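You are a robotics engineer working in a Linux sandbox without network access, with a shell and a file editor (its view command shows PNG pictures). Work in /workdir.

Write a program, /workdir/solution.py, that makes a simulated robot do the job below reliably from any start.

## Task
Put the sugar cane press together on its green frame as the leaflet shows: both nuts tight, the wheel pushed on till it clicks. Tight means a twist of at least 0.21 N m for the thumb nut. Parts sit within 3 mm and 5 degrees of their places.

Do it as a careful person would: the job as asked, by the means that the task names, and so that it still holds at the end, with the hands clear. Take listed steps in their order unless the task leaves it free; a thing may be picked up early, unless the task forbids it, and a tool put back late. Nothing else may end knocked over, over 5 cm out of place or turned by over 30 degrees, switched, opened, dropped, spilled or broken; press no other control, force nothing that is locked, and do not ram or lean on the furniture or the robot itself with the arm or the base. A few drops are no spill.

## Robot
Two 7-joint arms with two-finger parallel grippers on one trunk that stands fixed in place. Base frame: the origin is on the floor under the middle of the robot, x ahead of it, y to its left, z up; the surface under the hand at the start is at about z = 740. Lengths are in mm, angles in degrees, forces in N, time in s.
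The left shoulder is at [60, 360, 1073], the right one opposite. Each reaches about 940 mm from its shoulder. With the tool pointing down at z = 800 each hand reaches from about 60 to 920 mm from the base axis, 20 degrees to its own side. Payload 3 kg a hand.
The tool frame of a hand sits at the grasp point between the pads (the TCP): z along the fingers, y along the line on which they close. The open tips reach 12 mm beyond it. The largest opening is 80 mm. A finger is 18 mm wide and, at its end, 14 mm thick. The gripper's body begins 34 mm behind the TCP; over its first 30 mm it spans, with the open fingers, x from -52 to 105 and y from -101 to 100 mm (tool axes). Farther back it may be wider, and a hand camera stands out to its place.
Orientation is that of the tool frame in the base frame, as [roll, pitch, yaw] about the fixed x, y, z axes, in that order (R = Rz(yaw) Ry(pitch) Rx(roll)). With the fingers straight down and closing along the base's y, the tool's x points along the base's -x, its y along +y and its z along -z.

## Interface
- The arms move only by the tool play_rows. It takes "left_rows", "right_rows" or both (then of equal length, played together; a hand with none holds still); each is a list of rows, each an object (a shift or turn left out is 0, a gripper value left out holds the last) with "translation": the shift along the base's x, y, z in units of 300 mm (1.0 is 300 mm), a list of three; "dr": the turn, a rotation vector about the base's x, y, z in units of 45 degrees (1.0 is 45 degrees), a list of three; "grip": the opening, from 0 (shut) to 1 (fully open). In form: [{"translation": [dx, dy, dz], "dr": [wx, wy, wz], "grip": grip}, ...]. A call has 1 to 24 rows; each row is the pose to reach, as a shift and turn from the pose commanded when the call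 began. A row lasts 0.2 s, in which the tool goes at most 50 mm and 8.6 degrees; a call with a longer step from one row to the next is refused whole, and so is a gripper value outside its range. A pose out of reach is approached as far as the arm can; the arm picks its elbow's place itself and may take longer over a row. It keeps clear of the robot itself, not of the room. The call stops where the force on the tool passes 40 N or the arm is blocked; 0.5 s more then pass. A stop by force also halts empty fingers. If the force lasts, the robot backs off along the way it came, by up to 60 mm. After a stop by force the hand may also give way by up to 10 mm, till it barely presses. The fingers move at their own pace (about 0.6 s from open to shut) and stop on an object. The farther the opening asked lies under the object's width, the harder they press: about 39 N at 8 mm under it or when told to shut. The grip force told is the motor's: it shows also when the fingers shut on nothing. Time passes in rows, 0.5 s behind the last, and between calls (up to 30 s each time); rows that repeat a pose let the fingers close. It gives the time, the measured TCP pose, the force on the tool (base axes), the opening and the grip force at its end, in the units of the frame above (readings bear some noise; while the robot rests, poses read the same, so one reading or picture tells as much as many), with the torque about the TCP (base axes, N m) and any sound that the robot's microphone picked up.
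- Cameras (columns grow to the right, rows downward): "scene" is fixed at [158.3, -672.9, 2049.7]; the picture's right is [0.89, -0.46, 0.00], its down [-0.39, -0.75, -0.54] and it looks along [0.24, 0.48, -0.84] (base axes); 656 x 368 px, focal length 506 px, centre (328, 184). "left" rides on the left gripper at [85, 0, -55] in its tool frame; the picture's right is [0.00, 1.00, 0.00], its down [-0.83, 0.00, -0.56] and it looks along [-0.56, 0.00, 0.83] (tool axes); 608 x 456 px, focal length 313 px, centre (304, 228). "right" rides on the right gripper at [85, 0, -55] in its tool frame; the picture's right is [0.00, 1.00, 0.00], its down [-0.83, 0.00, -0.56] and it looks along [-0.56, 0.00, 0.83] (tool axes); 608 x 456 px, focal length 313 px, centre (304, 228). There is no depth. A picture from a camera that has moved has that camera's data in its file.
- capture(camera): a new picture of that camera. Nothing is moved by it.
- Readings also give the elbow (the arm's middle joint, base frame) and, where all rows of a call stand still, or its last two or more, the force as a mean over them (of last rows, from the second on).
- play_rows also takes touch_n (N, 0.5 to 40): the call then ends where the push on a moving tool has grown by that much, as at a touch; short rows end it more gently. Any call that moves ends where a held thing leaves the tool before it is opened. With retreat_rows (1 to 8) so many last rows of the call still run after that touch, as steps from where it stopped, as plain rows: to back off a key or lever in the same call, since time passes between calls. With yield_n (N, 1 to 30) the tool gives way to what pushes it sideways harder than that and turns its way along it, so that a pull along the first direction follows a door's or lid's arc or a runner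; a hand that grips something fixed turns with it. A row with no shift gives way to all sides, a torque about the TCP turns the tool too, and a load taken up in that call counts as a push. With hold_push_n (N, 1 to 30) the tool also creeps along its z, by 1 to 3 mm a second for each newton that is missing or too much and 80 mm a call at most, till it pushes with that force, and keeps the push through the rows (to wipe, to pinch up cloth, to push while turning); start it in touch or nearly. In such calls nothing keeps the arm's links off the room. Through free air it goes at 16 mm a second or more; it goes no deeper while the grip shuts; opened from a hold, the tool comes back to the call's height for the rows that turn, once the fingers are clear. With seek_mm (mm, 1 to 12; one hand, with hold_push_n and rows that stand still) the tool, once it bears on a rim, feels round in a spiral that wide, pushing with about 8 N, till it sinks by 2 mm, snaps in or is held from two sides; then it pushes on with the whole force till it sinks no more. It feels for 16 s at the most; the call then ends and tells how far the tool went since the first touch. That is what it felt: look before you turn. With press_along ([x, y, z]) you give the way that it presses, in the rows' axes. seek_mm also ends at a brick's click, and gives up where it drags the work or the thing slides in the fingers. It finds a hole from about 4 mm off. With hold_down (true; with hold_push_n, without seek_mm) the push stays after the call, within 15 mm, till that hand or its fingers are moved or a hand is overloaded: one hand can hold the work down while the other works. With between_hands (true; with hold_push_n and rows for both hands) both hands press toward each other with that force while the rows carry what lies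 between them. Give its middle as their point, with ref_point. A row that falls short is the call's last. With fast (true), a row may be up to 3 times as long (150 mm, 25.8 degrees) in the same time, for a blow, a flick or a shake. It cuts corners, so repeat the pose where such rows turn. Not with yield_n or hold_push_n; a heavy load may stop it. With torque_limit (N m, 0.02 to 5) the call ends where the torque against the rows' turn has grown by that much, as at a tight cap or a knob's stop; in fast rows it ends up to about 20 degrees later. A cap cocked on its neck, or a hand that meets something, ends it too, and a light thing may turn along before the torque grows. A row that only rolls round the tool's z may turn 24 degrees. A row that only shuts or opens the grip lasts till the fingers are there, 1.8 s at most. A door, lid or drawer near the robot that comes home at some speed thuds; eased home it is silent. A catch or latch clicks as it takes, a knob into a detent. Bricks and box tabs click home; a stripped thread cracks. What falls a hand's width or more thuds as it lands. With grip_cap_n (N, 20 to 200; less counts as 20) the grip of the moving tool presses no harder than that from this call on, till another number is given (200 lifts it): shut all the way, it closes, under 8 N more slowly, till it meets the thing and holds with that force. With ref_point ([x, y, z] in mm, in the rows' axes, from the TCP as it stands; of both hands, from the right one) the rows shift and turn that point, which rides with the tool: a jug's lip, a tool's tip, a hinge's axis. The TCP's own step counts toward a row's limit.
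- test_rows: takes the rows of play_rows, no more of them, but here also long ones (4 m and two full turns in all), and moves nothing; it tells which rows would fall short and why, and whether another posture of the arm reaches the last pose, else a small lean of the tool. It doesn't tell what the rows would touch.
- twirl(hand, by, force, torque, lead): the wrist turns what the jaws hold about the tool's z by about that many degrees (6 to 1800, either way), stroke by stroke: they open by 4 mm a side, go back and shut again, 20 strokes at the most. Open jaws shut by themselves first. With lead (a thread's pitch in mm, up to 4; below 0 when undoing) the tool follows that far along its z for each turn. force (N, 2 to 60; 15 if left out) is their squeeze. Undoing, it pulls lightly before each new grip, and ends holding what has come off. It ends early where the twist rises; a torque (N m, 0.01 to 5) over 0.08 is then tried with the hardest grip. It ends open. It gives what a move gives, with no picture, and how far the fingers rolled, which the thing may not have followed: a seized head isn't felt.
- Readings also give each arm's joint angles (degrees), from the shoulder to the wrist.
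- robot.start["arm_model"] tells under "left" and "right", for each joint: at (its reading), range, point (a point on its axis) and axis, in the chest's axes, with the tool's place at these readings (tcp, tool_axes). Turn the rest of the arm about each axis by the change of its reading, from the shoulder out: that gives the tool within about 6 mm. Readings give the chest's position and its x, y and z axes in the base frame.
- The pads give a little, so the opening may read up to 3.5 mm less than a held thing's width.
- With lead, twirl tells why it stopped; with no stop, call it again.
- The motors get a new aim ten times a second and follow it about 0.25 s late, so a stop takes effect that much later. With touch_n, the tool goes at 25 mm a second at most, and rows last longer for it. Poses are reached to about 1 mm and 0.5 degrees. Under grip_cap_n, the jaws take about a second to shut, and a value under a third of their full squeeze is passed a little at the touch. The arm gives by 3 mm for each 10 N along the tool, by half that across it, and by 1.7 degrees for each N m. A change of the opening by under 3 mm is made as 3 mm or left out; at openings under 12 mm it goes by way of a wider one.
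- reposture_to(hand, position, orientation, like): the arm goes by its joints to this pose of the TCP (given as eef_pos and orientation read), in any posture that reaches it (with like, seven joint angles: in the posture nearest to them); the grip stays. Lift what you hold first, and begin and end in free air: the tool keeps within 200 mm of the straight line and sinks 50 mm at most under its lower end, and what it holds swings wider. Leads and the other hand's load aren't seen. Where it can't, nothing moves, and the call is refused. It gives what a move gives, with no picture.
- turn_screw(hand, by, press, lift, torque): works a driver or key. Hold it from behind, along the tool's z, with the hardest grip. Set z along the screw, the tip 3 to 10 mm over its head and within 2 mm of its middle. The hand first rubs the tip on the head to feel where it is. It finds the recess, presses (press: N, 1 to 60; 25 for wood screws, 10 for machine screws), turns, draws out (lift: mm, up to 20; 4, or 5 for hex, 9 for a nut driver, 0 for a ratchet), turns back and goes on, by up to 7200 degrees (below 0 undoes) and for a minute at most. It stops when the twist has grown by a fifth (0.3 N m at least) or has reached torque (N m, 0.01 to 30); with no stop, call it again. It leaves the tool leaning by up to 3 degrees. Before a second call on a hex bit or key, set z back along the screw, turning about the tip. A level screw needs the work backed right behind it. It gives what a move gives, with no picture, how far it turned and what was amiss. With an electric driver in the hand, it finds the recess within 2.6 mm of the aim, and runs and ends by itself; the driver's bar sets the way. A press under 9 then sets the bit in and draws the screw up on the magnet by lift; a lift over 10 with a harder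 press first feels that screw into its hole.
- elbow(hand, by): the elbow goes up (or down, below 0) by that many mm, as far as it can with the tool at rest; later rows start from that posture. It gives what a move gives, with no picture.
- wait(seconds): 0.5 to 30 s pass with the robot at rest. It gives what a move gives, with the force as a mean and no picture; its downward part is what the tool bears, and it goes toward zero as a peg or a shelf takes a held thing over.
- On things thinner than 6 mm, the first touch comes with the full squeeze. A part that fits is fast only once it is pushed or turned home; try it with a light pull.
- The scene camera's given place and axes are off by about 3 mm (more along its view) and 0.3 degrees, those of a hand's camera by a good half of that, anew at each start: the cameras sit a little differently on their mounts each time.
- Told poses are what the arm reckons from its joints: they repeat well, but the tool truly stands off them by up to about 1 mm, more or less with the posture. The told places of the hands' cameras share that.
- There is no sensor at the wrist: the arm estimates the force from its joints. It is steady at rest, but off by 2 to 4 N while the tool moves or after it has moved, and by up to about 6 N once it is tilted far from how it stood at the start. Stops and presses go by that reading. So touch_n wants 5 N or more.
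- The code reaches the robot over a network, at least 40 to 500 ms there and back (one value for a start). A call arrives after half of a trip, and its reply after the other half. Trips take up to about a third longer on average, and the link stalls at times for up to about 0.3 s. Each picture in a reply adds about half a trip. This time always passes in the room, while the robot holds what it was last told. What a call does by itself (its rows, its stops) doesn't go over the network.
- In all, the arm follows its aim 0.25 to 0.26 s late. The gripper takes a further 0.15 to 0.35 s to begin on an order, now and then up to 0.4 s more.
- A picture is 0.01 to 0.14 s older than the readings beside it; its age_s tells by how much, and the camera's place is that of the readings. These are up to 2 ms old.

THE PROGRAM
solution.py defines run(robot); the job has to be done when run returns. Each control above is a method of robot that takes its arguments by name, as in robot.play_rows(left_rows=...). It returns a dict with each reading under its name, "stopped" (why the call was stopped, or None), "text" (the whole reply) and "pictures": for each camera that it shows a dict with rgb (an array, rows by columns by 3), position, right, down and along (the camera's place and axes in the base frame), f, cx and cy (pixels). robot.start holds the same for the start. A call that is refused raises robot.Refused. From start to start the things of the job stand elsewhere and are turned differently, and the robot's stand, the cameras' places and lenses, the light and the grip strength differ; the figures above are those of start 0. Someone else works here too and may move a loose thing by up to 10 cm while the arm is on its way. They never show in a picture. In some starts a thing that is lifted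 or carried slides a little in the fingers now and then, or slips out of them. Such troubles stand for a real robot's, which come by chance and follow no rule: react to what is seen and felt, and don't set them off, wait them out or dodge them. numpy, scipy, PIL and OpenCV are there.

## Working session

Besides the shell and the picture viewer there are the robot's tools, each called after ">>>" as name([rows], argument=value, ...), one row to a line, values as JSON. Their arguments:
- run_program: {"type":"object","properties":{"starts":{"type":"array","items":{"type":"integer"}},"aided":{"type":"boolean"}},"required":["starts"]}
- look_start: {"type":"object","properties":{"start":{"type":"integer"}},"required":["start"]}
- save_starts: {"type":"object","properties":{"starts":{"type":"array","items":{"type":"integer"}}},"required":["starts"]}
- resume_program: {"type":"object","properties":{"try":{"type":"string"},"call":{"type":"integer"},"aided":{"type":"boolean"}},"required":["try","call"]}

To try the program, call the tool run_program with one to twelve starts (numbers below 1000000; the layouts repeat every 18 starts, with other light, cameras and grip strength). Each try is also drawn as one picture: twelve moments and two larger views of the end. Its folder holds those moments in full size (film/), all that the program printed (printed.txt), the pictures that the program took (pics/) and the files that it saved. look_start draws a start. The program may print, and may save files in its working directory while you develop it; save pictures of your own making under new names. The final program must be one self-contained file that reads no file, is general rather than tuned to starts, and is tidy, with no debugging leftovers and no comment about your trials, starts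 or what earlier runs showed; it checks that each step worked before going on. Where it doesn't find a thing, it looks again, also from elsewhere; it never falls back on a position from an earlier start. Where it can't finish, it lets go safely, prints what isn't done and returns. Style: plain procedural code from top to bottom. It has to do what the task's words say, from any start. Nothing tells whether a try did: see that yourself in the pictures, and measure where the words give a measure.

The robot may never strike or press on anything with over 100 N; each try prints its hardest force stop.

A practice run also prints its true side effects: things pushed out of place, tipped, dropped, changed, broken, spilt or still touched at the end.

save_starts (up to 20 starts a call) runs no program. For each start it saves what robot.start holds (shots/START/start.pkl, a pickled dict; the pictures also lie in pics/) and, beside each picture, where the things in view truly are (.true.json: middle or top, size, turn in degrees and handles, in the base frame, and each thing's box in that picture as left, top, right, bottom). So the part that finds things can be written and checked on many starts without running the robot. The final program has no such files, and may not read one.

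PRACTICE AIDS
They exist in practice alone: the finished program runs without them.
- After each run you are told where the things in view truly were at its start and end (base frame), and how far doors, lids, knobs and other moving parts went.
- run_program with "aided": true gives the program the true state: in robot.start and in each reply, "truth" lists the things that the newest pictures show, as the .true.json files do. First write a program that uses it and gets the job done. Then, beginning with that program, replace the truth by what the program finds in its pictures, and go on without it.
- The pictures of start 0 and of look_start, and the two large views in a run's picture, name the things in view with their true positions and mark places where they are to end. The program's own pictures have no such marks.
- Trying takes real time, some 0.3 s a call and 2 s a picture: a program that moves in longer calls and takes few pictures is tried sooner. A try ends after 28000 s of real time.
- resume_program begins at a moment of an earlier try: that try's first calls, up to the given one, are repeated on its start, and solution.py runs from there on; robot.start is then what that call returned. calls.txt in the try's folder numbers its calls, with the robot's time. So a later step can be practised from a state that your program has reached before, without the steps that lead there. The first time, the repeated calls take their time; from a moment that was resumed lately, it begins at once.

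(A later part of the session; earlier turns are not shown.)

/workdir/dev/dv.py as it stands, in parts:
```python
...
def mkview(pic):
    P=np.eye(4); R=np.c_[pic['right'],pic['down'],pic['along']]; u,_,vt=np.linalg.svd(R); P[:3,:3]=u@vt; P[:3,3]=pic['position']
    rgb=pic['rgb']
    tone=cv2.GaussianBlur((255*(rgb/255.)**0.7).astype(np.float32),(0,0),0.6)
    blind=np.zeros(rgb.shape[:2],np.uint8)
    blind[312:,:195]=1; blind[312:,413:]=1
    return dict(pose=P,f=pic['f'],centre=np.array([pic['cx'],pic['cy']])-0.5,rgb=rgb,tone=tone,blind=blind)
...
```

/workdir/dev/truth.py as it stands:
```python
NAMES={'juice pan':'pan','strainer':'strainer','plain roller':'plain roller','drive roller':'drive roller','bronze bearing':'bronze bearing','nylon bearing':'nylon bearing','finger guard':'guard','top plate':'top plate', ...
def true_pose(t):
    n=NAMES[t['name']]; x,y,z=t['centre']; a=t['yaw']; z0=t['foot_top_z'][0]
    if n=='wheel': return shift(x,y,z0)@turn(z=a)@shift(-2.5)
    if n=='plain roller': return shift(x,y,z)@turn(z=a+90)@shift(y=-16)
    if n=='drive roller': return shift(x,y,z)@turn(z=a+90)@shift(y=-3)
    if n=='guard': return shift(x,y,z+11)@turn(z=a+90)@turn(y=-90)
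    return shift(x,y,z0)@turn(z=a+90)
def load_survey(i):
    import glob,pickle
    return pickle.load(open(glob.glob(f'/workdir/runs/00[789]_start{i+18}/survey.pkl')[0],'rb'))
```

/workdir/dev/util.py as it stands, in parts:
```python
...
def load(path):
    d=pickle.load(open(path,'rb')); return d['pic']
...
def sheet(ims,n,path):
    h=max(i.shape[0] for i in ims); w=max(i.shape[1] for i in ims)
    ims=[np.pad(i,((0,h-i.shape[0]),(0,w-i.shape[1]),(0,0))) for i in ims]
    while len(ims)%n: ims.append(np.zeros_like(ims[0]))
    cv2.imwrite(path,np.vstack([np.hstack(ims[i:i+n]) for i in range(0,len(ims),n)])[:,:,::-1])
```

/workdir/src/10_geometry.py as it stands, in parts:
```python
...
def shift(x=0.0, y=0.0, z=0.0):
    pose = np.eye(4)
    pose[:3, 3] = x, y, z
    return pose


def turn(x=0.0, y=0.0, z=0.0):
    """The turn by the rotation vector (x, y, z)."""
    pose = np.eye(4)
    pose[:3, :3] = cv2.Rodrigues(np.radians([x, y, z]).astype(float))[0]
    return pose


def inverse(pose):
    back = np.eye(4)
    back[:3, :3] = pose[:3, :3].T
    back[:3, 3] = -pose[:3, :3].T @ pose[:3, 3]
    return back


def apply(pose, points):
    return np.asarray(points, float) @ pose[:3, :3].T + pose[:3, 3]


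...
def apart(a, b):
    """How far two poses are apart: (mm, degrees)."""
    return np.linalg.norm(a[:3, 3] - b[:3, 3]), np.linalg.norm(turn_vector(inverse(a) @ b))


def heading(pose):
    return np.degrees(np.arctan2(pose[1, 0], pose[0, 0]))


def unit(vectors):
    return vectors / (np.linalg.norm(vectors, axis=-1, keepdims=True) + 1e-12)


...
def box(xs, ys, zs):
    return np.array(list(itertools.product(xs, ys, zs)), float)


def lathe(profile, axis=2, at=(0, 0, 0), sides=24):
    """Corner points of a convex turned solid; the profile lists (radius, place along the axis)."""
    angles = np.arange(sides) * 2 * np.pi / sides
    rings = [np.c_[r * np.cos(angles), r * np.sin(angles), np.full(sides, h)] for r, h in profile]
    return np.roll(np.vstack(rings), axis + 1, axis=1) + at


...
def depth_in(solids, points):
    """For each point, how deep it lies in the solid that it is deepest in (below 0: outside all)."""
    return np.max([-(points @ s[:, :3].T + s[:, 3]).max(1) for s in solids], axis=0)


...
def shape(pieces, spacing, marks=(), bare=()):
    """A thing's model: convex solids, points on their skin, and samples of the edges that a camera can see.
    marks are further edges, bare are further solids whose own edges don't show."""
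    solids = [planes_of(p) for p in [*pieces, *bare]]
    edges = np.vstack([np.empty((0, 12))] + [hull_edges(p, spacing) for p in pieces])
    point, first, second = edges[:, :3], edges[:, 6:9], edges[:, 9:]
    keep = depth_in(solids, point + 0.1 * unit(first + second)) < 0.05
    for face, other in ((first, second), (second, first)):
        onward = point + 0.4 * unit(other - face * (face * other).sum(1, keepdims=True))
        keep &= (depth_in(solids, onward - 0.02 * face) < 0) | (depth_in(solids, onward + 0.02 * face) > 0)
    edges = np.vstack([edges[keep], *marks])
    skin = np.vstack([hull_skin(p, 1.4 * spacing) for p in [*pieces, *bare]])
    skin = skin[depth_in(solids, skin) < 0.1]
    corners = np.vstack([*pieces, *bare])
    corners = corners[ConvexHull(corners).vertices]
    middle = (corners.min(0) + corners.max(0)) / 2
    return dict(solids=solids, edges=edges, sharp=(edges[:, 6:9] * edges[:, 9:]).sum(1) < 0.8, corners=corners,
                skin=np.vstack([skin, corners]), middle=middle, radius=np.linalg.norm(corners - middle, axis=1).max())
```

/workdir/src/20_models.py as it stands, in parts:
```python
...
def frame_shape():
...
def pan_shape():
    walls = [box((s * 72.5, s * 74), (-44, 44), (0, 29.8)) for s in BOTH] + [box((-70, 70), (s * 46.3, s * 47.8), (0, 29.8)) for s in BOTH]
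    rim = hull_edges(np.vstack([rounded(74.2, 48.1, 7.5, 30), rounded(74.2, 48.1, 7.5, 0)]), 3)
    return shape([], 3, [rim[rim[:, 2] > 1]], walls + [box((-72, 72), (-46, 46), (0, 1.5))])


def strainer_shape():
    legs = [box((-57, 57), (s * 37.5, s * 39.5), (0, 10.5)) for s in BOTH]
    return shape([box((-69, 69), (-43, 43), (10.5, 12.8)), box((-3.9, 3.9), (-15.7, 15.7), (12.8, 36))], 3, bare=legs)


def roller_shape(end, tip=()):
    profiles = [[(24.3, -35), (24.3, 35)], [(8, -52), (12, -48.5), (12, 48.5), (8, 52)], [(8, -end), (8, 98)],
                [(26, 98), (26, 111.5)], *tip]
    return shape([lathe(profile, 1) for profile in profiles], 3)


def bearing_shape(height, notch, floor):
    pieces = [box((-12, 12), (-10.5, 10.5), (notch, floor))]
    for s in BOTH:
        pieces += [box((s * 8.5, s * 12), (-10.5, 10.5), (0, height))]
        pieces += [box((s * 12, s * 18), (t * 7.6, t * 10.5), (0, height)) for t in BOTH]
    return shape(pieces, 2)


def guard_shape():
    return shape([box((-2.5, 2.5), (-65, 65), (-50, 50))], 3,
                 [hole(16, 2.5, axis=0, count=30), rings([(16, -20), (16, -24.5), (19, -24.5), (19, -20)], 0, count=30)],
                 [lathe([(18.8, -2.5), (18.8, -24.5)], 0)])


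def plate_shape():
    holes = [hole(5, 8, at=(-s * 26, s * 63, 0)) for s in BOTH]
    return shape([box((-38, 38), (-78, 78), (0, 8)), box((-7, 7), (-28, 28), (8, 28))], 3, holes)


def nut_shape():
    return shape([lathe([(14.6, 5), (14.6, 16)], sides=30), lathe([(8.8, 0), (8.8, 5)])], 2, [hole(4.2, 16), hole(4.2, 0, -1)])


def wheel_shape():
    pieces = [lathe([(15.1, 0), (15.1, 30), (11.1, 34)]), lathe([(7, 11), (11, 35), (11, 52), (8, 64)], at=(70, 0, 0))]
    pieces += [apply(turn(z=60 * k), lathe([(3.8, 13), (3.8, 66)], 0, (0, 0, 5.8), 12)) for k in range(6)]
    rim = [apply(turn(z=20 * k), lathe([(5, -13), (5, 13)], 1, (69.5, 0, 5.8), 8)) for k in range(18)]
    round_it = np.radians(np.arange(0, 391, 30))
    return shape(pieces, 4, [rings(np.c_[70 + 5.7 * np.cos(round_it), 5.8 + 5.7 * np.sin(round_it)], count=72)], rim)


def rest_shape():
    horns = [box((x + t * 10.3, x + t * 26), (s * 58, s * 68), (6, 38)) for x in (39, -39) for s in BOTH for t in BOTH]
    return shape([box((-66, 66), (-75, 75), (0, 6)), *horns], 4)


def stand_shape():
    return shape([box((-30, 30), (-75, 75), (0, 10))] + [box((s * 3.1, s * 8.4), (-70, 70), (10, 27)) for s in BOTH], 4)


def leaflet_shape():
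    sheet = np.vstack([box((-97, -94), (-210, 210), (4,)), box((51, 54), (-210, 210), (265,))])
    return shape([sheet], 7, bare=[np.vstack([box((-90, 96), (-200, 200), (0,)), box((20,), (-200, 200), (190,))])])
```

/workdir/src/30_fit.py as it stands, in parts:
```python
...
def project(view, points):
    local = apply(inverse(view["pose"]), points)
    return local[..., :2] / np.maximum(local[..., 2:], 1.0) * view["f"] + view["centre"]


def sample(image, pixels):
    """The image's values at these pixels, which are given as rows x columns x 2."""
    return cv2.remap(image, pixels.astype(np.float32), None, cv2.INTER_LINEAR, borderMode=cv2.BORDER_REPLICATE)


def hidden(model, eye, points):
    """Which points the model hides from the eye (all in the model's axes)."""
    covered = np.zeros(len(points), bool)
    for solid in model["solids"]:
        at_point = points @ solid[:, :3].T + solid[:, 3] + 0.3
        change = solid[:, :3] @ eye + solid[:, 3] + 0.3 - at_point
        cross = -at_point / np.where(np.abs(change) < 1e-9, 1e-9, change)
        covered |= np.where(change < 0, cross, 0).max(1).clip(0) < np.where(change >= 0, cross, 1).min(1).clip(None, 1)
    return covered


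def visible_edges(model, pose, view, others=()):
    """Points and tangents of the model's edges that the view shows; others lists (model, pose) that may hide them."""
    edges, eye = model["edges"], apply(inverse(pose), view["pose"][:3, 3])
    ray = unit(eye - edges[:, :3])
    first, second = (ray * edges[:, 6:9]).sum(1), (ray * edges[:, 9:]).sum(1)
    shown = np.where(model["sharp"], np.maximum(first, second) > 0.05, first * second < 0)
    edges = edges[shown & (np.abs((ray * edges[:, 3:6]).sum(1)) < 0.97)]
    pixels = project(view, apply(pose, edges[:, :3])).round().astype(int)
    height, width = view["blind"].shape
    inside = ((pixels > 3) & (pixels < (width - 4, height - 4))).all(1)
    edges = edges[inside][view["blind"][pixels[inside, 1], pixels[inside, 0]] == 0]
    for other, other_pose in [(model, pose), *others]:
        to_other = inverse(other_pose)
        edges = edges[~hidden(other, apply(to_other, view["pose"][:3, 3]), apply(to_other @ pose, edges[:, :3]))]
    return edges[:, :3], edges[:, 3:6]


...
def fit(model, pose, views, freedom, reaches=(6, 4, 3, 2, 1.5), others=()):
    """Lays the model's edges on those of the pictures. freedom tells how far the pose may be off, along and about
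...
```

View /workdir/pics/col.png

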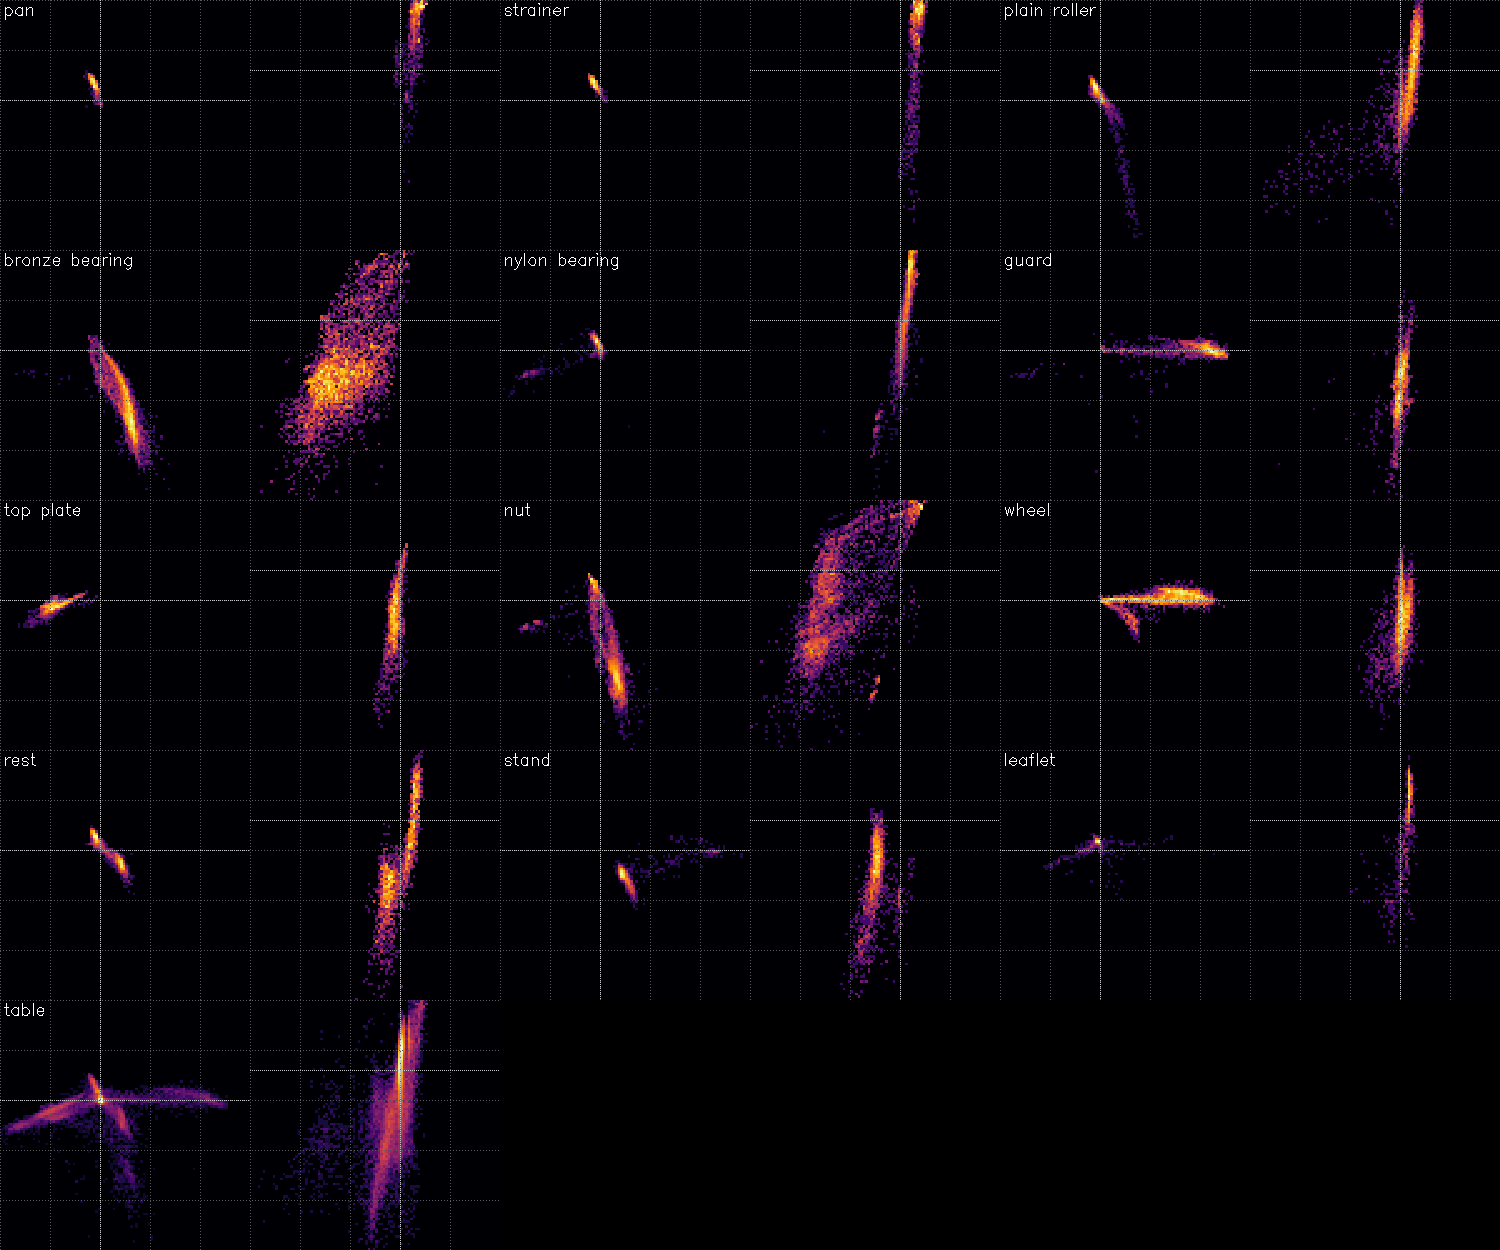

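```bash
cd /workdir && python3 - <<'E'
s=open('src/10_geometry.py').read()
s=s.replace('''    return dict(solids=solids, edges=edges, sharp=(edges[:, 6:9] * edges[:, 9:]).sum(1) < 0.8, corners=corners,
                skin=np.vstack([skin, corners]), middle=middle, radius=np.linalg.norm(corners - middle, axis=1).max())
''','''    return dict(pieces=[*pieces, *bare], solids=solids, edges=edges, corners=corners, skin=np.vstack([skin, corners]),
                middle=middle, radius=np.linalg.norm(corners - middle, axis=1).max())


def thinned(rows, count):
    """At most so many of the rows, evenly picked."""
    return rows[np.unique(np.arange(count) * len(rows) // count)] if len(rows) else rows
''')
open('src/10_geometry.py','w').write(s)
s=open('src/30_fit.py').read()
s=s.replace('''    shown = np.where(model["sharp"], np.maximum(first, second) > 0.05, first * second < 0)
''','''    sharp = (edges[:, 6:9] * edges[:, 9:]).sum(1) < 0.8
    shown = np.where(sharp, np.maximum(first, second) > 0.05, first * second < 0)
''')
s=s.replace('''    covered = np.zeros(len(points), bool)
    for solid in model["solids"]:
        at_point = points @ solid[:, :3].T + solid[:, 3] + 0.3
        change = solid[:, :3] @ eye + solid[:, 3] + 0.3 - at_point
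        cross = -at_point / np.where(np.abs(change) < 1e-9, 1e-9, change)
        covered |= np.where(change < 0, cross, 0).max(1).clip(0) < np.where(change >= 0, cross, 1).min(1).clip(None, 1)
    return covered
''','''    covered = np.zeros(len(points), bool)
    near = np.linalg.norm(np.cross(unit(points - eye), model["middle"] - eye), axis=1) < model["radius"]
    if near.any():
        planes, firsts = np.vstack(model["solids"]), np.cumsum([0] + [len(s) for s in model["solids"][:-1]])
        at_point = planes[:, :3] @ points[near].T + planes[:, 3:] + 0.3
        change = (planes[:, :3] @ eye + planes[:, 3] + 0.3)[:, None] - at_point + 1e-9
        enter = np.maximum.reduceat(np.where(change < 0, -at_point / change, 0), firsts)
        leave = np.minimum.reduceat(np.where(change > 0, -at_point / change, 1), firsts)
        covered[near] = (enter.clip(0) < leave.clip(None, 1)).any(0)
    return covered
''')
s=s.replace('''def sample(image, pixels):
    """The image's values at these pixels, which are given as rows x columns x 2."""
    return cv2.remap(image, pixels.astype(np.float32), None, cv2.INTER_LINEAR, borderMode=cv2.BORDER_REPLICATE)
''','''def sample(image, pixels, border=cv2.BORDER_REPLICATE):
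    """The image's values at these pixels, which are given as rows x columns x 2."""
    return cv2.remap(image, pixels.astype(np.float32), None, cv2.INTER_LINEAR, borderMode=border)


def silhouette(view, pieces, pose, margin):
    """The pixels that these convex pieces cover, with a margin."""
    mask = np.zeros(view["tone"].shape[:2], np.uint8)
    for piece in pieces:
        cv2.fillConvexPoly(mask, cv2.convexHull(project(view, apply(pose, piece)).round().astype(np.int32)), 1)
    return cv2.dilate(mask, np.ones((2 * margin + 1,) * 2, np.uint8))
''')
open('src/30_fit.py','w').write(s)
E
cat > src/25_kinds.py <<'E'


def resting(model, tip=np.eye(4), height=0.0):
    """The pose of a thing that is tipped like this and lies on the table (or so far above it), over the origin."""
    x, y, _ = apply(tip, model["middle"])
    return shift(-x, -y, height - apply(tip, model["corners"])[:, 2].min()) @ tip


def kind(model, colour, count=1, alike=(), tips=(), lies=((np.eye(4), 0),), play=0.0, accent=None, **fitting):
    """alike: the turns that leave it looking the same. lies: how it usually lies, as (tip, height over the table);
    tips: how it may lie after a fall. play: how many degrees and mm it may be off such a pose.
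    accent: a second colour and the places that have it."""
    rests = [resting(model, *lie) for lie in lies]
    return dict(model=model, colour=colour, count=count, alike=[np.eye(4), *alike], rests=rests, play=play,
                falls=rests + [resting(model, tip) for tip in tips], accent=accent, **fitting)


def catalogue():
    half, gear = turn(z=180), lathe([(24, 105)], 1, sides=12)
    over = shift(z=24) @ turn(x=180) @ shift(z=-24)
    down, up = turn(y=-90), turn(y=90)
    guard_lies = [(down, 0), (turn(y=20) @ down, 0), (turn(x=18) @ down, 0), (up, 0), (up, 25), (turn(y=15) @ up, 0),
                  (turn(x=15) @ up, 0), (np.eye(4), 0), (np.eye(4), 10)]
    on_rest = [(np.eye(4), 10)]
    return {
        "frame": kind(frame_shape(), "green"),
        "leaflet": kind(leaflet_shape(), "pale"),
        "rest": kind(rest_shape(), "wood", alike=[half]),
        "stand": kind(stand_shape(), "wood", alike=[half]),
        "pan": kind(pan_shape(), "pale", alike=[half]),
        "strainer": kind(strainer_shape(), "pale", alike=[half]),
        "plain roller": kind(roller_shape(81), "pale", lies=on_rest, tips=[np.eye(4)], accent=("brass", gear)),
        "drive roller": kind(roller_shape(85, [[(4, -106), (6, -103), (6, -85)]]), "pale", lies=on_rest, tips=[np.eye(4)],
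                             accent=("dark", gear)),
        "bronze bearing": kind(bearing_shape(48, 7, 41), "brass", 2, [half, over, half @ over], [turn(x=90), turn(y=90)]),
        "nylon bearing": kind(bearing_shape(29, 9, 29), "pale", 2, [half], [turn(x=90), turn(y=90), turn(x=180)]),
        "guard": kind(guard_shape(), "red", alike=[turn(x=180)], lies=guard_lies, tips=[turn(x=90)], play=12),
        "top plate": kind(plate_shape(), "green", alike=[half]),
        "nut": kind(nut_shape(), "brass", 2, [turn(z=a) for a in range(30, 360, 30)], [turn(x=180), turn(x=90)]),
        "wheel": kind(wheel_shape(), "red", accent=("wood", lathe([(5, 45), (5, 60)], at=(70, 0, 0), sides=6))),
    }


KINDS = catalogue()
E
cat > src/35_search.py <<'E'


# ---------------------------------------------------------------- finding things on the table

def ramp(values, low, high):
    return ((values - low) / (high - low)).clip(0, 1)


def add_colours(view):
    """Adds maps of the materials' colours, judged against the table's, and of the edges' directions."""
    logs = np.log(cv2.GaussianBlur(view["rgb"].astype(np.float32), (0, 0), 1.0) + 6)
    tint = np.dstack([logs[..., 0] - logs[..., 1], logs[..., 2] - logs[..., 1]])
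    tints, lights, table = tint[::4, ::4].reshape(-1, 2), logs[::4, ::4].mean(2).ravel(), np.array([0.07, -0.2])
    for width in (0.07, 0.05, 0.04, 0.03, 0.03):
        weights = np.exp(-((tints - table) ** 2).sum(1) / width ** 2) + 1e-12
        table = weights @ tints / weights.sum()
    warm, blue = np.moveaxis(tint - table, 2, 0)
    light = logs.mean(2) - weights @ lights / weights.sum()
    red, green, yellow = ramp(warm, 0.3, 0.5) * ramp(blue, -0.4, -0.2), ramp(-warm, 0.15, 0.3), ramp(-blue, 0.25, 0.5)
    plain, glare = (1 - red) * (1 - green), ramp(view["rgb"][..., 1].astype(np.float32), 235, 250)
    view["colours"] = dict(red=red, green=green, brass=np.maximum(yellow * plain, 0.6 * glare),
                           wood=ramp(warm, 0.06, 0.14) * (1 - red) * ramp(blue, -0.7, -0.45),
                           pale=ramp(blue, 0.02, 0.09) * plain, dark=ramp(-light, 0.3, 0.7) * plain * (1 - yellow))
    across, down = (cv2.Sobel(view["tone"], cv2.CV_32F, dx, 1 - dx) / 4 for dx in (1, 0))
    xx, yy, xy = (across ** 2).sum(2), (down ** 2).sum(2), (across * down).sum(2)
    view["directions"] = np.dstack([xx - yy, 2 * xy]) / (xx + yy + 20 ** 2)[..., None]


def models_of(things):
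    return [(KINDS[thing["kind"]]["model"], thing["pose"]) for thing in things]


def unexplained(view, known):
    """The view, with a map of the pixels that neither the fingers nor the known things cover."""
    covered = view["blind"].copy()
    for model, pose in models_of(known):
        if apply(inverse(view["pose"]) @ pose, model["middle"])[2] > model["radius"] / 2:
            covered |= silhouette(view, model["pieces"], pose, 2)
    return dict(view, free=(1 - covered).astype(np.float32))


def shown_by(views, point):
    """The views that have this point in an uncovered part of the picture, the nearest first."""
    good = [v for v in views if sample(v["free"], project(v, point)[None, None] + [[(0, 0), (8, 0), (-8, 0), (0, 8), (0, -8)]],
                                       cv2.BORDER_CONSTANT).max() > 0]
    return sorted(good, key=lambda v: np.linalg.norm(v["pose"][:3, 3] - point))


def likely_spots(what, views, table, count):
    """The places on the table that have most of this kind's colour about them."""
    model, (low, high) = what["model"], table["bounds"]
    xs, ys = np.arange(low[0], high[0], 4.0), np.arange(low[1], high[1], 4.0)
    height = table["z"] + min(apply(what["rests"][0], model["middle"])[2], 30)
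    plane = np.dstack([*np.meshgrid(xs, ys, indexing="ij"), np.full((len(xs), len(ys)), height)])
    total = sum(sample(np.dstack([v["colours"][what["colour"]] * v["free"], v["free"]]), project(v, plane), cv2.BORDER_CONSTANT)
                for v in views)
    merit = cv2.GaussianBlur(total[..., 0] / (total[..., 1] + 0.3), (0, 0), min(model["radius"], 110) / 12)
    spots = []
    while len(spots) < count and merit.max() > 0.08:
        i, j = np.unravel_index(merit.argmax(), merit.shape)
        spots.append(plane[i, j])
        merit[np.linalg.norm(plane - plane[i, j], axis=2) < min(0.8 * model["radius"], 65)] = 0
    return spots


def painted(what):
    """The kind's colours, each with places on it that have that colour."""
    model = what["model"]
    return [(what["colour"], thinned(model["skin"], 60))] + ([what["accent"]] if what["accent"] else [])


def scan(what, views, spot, table, rests):
    """Tries the ways that the thing can lie, at all headings, round about the spot. Gives the best poses."""
    model = dict(what["model"], edges=thinned(what["model"]["edges"], 400))
    step, turn_step = np.clip(model["radius"] / 10, 2.5, 10), 15 if model["radius"] < 40 else 7.5
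    offsets = box(np.arange(-6, 7) * step, np.arange(-6, 7) * step, (0,))
    maps = []
    for view in views:
        blur = 0.5 * step * view["f"] / np.linalg.norm(view["pose"][:3, 3] - spot)
        directions = cv2.GaussianBlur(view["directions"] * view["free"][..., None], (0, 0), blur) * max(1, blur / 1.3)
        maps.append([np.dstack([directions, view["free"]])]
                    + [np.dstack([view["colours"][colour] * view["free"], view["free"]]) for colour, _ in painted(what)])
    found = []
    for rest in rests:
        period = 360 / sum(abs(rest[2, :3] @ (same[:3, :3] @ rest[2, :3]) - 1) < 0.01 for same in what["alike"])
        for yaw in np.arange(0, period, turn_step):
            pose = shift(spot[0], spot[1], table["z"]) @ turn(z=yaw) @ rest
            sums = np.zeros((len(maps[0]), len(offsets), 2))
            for view, (edge_map, *colour_maps) in zip(views, maps):
                points, tangents = (thinned(rows, 90) for rows in visible_edges(model, pose, view))
                if len(points):
                    along = unit(project(view, apply(pose, points + tangents)) - project(view, apply(pose, points)))
                    seen = sample(edge_map, project(view, apply(pose, points) + offsets[:, None]), cv2.BORDER_CONSTANT)
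                    agree = seen[..., 0] * (along[:, 1] ** 2 - along[:, 0] ** 2) - seen[..., 1] * 2 * along[:, 0] * along[:, 1]
                    sums[0] += np.c_[agree.mean(1), seen[..., 2].mean(1)]
                for k, (colour_map, (_, places)) in enumerate(zip(colour_maps, painted(what))):
                    sums[k + 1] += sample(colour_map, project(view, apply(pose, places) + offsets[:, None]), cv2.BORDER_CONSTANT).mean(1)
            means = sums[..., 0] / (sums[..., 1] + 0.3)
            merit = means[0] + 0.5 * means[1:].mean(0)
            found.append((merit.max(), shift(*offsets[merit.argmax()]) @ pose))
    return [pose for _, pose in sorted(found, key=lambda entry: -entry[0])]


def colour_share(what, pose, views):
    """How well the colours that the views show at this pose agree with the kind's (0 to 1)."""
    shares = []
    for colour, places in painted(what):
        total = sum(sample(np.dstack([v["colours"][colour] * v["free"], v["free"]]), project(v, apply(pose, places))[None],
                           cv2.BORDER_CONSTANT)[0].mean(0) for v in views)
        shares.append(total[0] / (total[1] + 0.1))
    return min(shares)


def lying_freedom(what, pose, off, play=0.0):
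    """How a thing that lies on the table may be off its pose, along and about its own axes."""
    upward, play = np.abs(pose[2, :3]) > 0.7, max(play, what["play"], 0.3)
    return np.r_[np.where(upward, play, off), np.where(upward, off, play)]


def search(names, views, known, table, fallen=False):
    """Looks all over the table for things of these kinds, one for each name. Gives those that it finds."""
    views, others, offers = [unexplained(view, known) for view in views], models_of(known), []
    for name in set(names):
        what = KINDS[name]
        model, rests = dict(what["model"], edges=thinned(what["model"]["edges"], 900)), what["falls" if fallen else "rests"]
        for spot in likely_spots(what, views, table, len(names) + 2):
            near = shown_by(views, spot)[:3]
            for pose in scan(what, near, spot, table, rests)[:2 + len(rests)] if near else []:
                reaches = (8, 6, 4, 3, 2, 1.5) if model["radius"] > 40 else (3, 3, 2, 1.5)
                pose, share = fit(model, pose, near, lying_freedom(what, pose, 10), reaches, others)
                offers.append(dict(kind=name, pose=pose, merit=share * ramp(colour_share(what, pose, near), 0.1, 0.6)))
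    found, wanted = [], list(names)
    for offer in sorted(offers, key=lambda offer: -offer["merit"]):
        if offer["merit"] > 0.3 and offer["kind"] in wanted and not any(overlap(offer, other) for other in found + known):
            wanted.remove(offer["kind"])
            found.append(offer)
    return found


def overlap(one, other):
    """Whether two things would be in one another."""
    (model, pose), (other_model, other_pose) = models_of([one, other])
    small, large = sorted([(model, pose), (other_model, other_pose)], key=lambda entry: entry[0]["radius"])
    points = apply(inverse(large[1]) @ small[1], thinned(small[0]["skin"], 300))
    if one["kind"] in ("pan", "strainer") and other["kind"] in ("pan", "strainer"):
        return np.linalg.norm(pose[:2, 3] - other_pose[:2, 3]) < 60
    return np.mean(depth_in(large[0]["solids"], points) > -1) > 0.15
E
cat > dev/dv2.py <<'E'
import sys,glob,pickle,json,time,os
os.environ['OMP_NUM_THREADS']='1'; os.environ['OPENBLAS_NUM_THREADS']='1'
sys.path.insert(0,'/workdir/dev')
exec(open('/workdir/dev/dv.py').read())
for f in sorted(glob.glob('/workdir/src/*.py')): exec(compile(open(f).read(),f,'exec'))
exec(open('/workdir/dev/truth.py').read())
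np.set_printoptions(suppress=True,precision=1,linewidth=170)
def cmp_truth(thing,truth):
    c=[t for t in truth if NAMES.get(t['name'])==thing['kind']]
    if not c: return None
    m=KINDS[thing['kind']]['model']; best=None
    for t in c:
        if thing['kind']=='guard':
            pts=apply(thing['pose'],m['corners']); mid=apply(thing['pose'],m['middle']); e=(np.linalg.norm(mid-t['centre']),abs(np.degrees(np.arccos(np.clip(thing['pose'][2,2],-1,1)))-t['tilt']) if t['tilt']<90 else abs(np.degrees(np.arccos(abs(thing['pose'][2,2])))-90))
            e=(e[0],min(e[1],abs(np.degrees(np.arccos(np.clip(-thing['pose'][2,2],-1,1)))-t['tilt'])))
        else: e=min((apart(thing['pose']@s,true_pose(t)) for s in KINDS[thing['kind']]['alike']),key=lambda a:a[0]+a[1])
        if thing['kind']=='nut': e=(e[0],0)
        if best is None or e[0]<best[0]: best=e
    return best
E
cat > dev/t_search.py <<'E'
exec(open('/workdir/dev/dv2.py').read())
GROUPS=[['leaflet'],['wheel','guard'],['top plate'],['plain roller','drive roller','pan','strainer'],['rest','stand'],['bronze bearing']*2+['nut']*2,['nylon bearing']*2]
for i in map(int,sys.argv[1:]):
    d=load_survey(i); t0=time.time(); truth={}
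    views=[mkview(d[f's{s}']['pic']) for s in range(5)]
    for v in views: add_colours(v)
    for s in range(5):
        for t in d[f's{s}']['truth']: truth[t['name'],tuple(t['centre'])]=t
    truth=list(truth.values())
    table=dict(z=740,bounds=((300,-300),(800,300)))
    known=search(['frame'],views[:1],[],table)
    if not known: print(i,'NO FRAME'); continue
    F,sh=fit(KINDS['frame']['model'],known[0]['pose'],views,np.array([5,5,3,.3,.3,3])); known[0]['pose']=F
    table=dict(z=740,bounds=(F[:2,3]+(-260,-600),F[:2,3]+(460,600)))
    out=f'{i} frame {F[:3,3]} {heading(F):.1f} m{known[0]["merit"]:.2f} |'
    for g in GROUPS:
        f=search(g,views,known,table); known+=f
        if len(f)<len(g): out+=f' MISSING{[n for n in set(g) if g.count(n)>[a["kind"] for a in f].count(n)]}'
        for a in f:
            e=cmp_truth(a,truth); out+=f' {a["kind"][:3]}{a["merit"]:.2f}'[:4]+f'{a["merit"]*100:.0f}'+(f'!({e[0]:.0f},{e[1]:.0f})' if e and (e[0]>4 or e[1]>4) else '')
    print(out,f'{time.time()-t0:.0f}s',flush=True)
    pickle.dump(known,open(f'/workdir/dev/known{i}.pkl','wb'))
E
(python3 dev/t_search.py 0 1 2 & python3 dev/t_search.py 6 8 9; wait)
```

```text
6 frame [514.6 -59.3 739.6] -0.0 m0.59 | lea68!(186,175) whe68 gua63!(5,0) top58 MISSING['drive roller', 'plain roller'] pan75 str69 sta68 res41 nut58 nut55 bro46 bro43 nyl32!(392,36) nyl30!(305,56) 21s
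0 frame [615.6  37.9 740.1] 0.2 m0.64 | lea76 whe69 gua65 top70 MISSING['plain roller', 'drive roller'] str86 pan59!(4,0) sta74 res40 nut55 nut54 bro51 bro38 MISSING['nylon bearing'] nyl33!(523,24) 31s
8 frame [615.2  -8.8 741.5] 0.1 m0.61 | lea65!(122,167) gua67!(5,0) whe64 top66 MISSING['plain roller'] pan79 str65 dri32!(198,116) sta61 res50 nut64 nut60 bro51 bro48 MISSING['nylon bearing'] 27s
1 frame [515.5  -9.2 739.4] -0.2 m0.68 | lea64!(158,91) gua66 whe64 top67 MISSING['plain roller', 'drive roller'] pan81 str75 sta61 res50 nut78 bro64 bro56 nut44!(280,0) MISSING['nylon bearing'] nyl32!(325,18) 28s
9 frame [566.4  88.8 737.7] 0.0 m0.66 | lea64!(172,98) gua78!(5,1) whe71 top52 MISSING['drive roller', 'plain roller'] str74 pan67 sta65 res43 bro61 nut57 nut51 bro42 MISSING['nylon bearing'] nyl34!(366,30) 25s
2 frame [515.1 -10.6 741.3] -0.7 m0.60 | lea90!(152,161) whe74 gua66 top71 MISSING['plain roller', 'drive roller'] pan76 str56 sta63 res41 bro63 bro50 nut40!(348,0) nut30!(337,0) MISSING['nylon bearing'] 26s
```

```bash
cd /workdir && cat > dev/t3.py <<'E'
exec(open('/workdir/dev/dv2.py').read())
ims=[]
for i,s in ((2,2),(2,3),(1,0)):
    d=load_survey(i); v=mkview(d[f's{s}']['pic']); add_colours(v); c=v['colours']
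    ims+=[v['rgb'],(np.dstack([c['brass'],c['pale'],c['dark']])*255).astype(np.uint8),(np.dstack([c['red'],c['green'],c['wood']])*255).astype(np.uint8)]
sheet([cv2.rotate(a,cv2.ROTATE_180) for a in ims],3,'/workdir/pics/a.png')
for i in (1,2,8):
    d=load_survey(i); views=[mkview(d[f's{s}']['pic']) for s in range(5)]
    for v in views: add_colours(v)
    known=[k for k in pickle.load(open(f'/workdir/dev/known{i}.pkl','rb')) if k['kind'] in ('frame','guard','wheel')]
    views=[unexplained(v,known) for v in views]
    for t in d['s0']['truth']:
        n=NAMES.get(t['name'])
        if n in ('plain roller','drive roller','nylon bearing','nut'):
            w=KINDS[n]; P=true_pose(t); near=shown_by(views,P[:3,3])[:3]
            P2,sh=fit(w['model'],P,near,lying_freedom(w,P,10),(3,3,2,1.5),models_of(known))
            print(i,n,len(near),'share %.2f'%sh,'col %.2f'%colour_share(w,P2,near),np.array(apart(P,P2)),[round(fit(w['model'],P,[v],lying_freedom(w,P,10),(3,3,2,1.5),models_of(known))[1],2) for v in near])
E
python3 dev/t3.py
```

```text
1 plain roller 3 share 0.56 col 0.34 [1.5 0.1] [np.float64(0.67), np.float64(0.62), np.float64(0.56)]
1 drive roller 3 share 0.53 col 0.43 [2.2 0.1] [np.float64(0.61), np.float64(0.64), np.float64(0.51)]
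1 nylon bearing 3 share 0.60 col 0.58 [0.3 0.3] [np.float64(0.75), np.float64(0.74), np.float64(0.75)]
1 nylon bearing 3 share 0.55 col 0.40 [1.  0.4] [np.float64(0.77), np.float64(0.67), np.float64(0.74)]
1 nut 3 share 0.78 col 0.74 [1.6 0.5] [np.float64(0.77), np.float64(0.9), np.float64(0.82)]
1 nut 3 share 0.56 col 0.51 [1.3 0.1] [np.float64(0.8), np.float64(0.85), np.float64(0.72)]
2 plain roller 3 share 0.52 col 0.40 [2.1 0.1] [np.float64(0.61), np.float64(0.62), np.float64(0.55)]
2 drive roller 3 share 0.49 col 0.50 [2.7 0.1] [np.float64(0.55), np.float64(0.57), np.float64(0.48)]
2 nylon bearing 3 share 0.52 col 0.47 [1.4 1.2] [np.float64(0.79), np.float64(0.62), np.float64(0.61)]
2 nylon bearing 3 share 0.60 col 0.50 [0.7 0.3] [np.float64(0.8), np.float64(0.65), np.float64(0.69)]
2 nut 3 share 0.48 col 0.54 [0.8 0.1] [np.float64(0.82), np.float64(0.65), np.float64(0.67)]
2 nut 3 share 0.51 col 0.53 [1.6 0.5] [np.float64(0.77), np.float64(0.74), np.float64(0.75)]
8 plain roller 3 share 0.51 col 0.40 [2.3 0.3] [np.float64(0.56), np.float64(0.55), np.float64(0.45)]
8 drive roller 2 share 0.57 col 0.47 [2.6 0.3] [np.float64(0.55), np.float64(0.61)]
8 nylon bearing 3 share 0.67 col 0.58 [1.4 0.3] [np.float64(0.68), np.float64(0.71), np.float64(0.81)]
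8 nylon bearing 3 share 0.66 col 0.44 [1.5 0.5] [np.float64(0.74), np.float64(0.76), np.float64(0.57)]
8 nut 3 share 0.64 col 0.59 [1.7 0.2] [np.float64(0.91), np.float64(0.81), np.float64(0.78)]
8 nut 2 share 0.60 col 0.60 [1.1 0.5] [np.float64(0.57), np.float64(0.72)]
```

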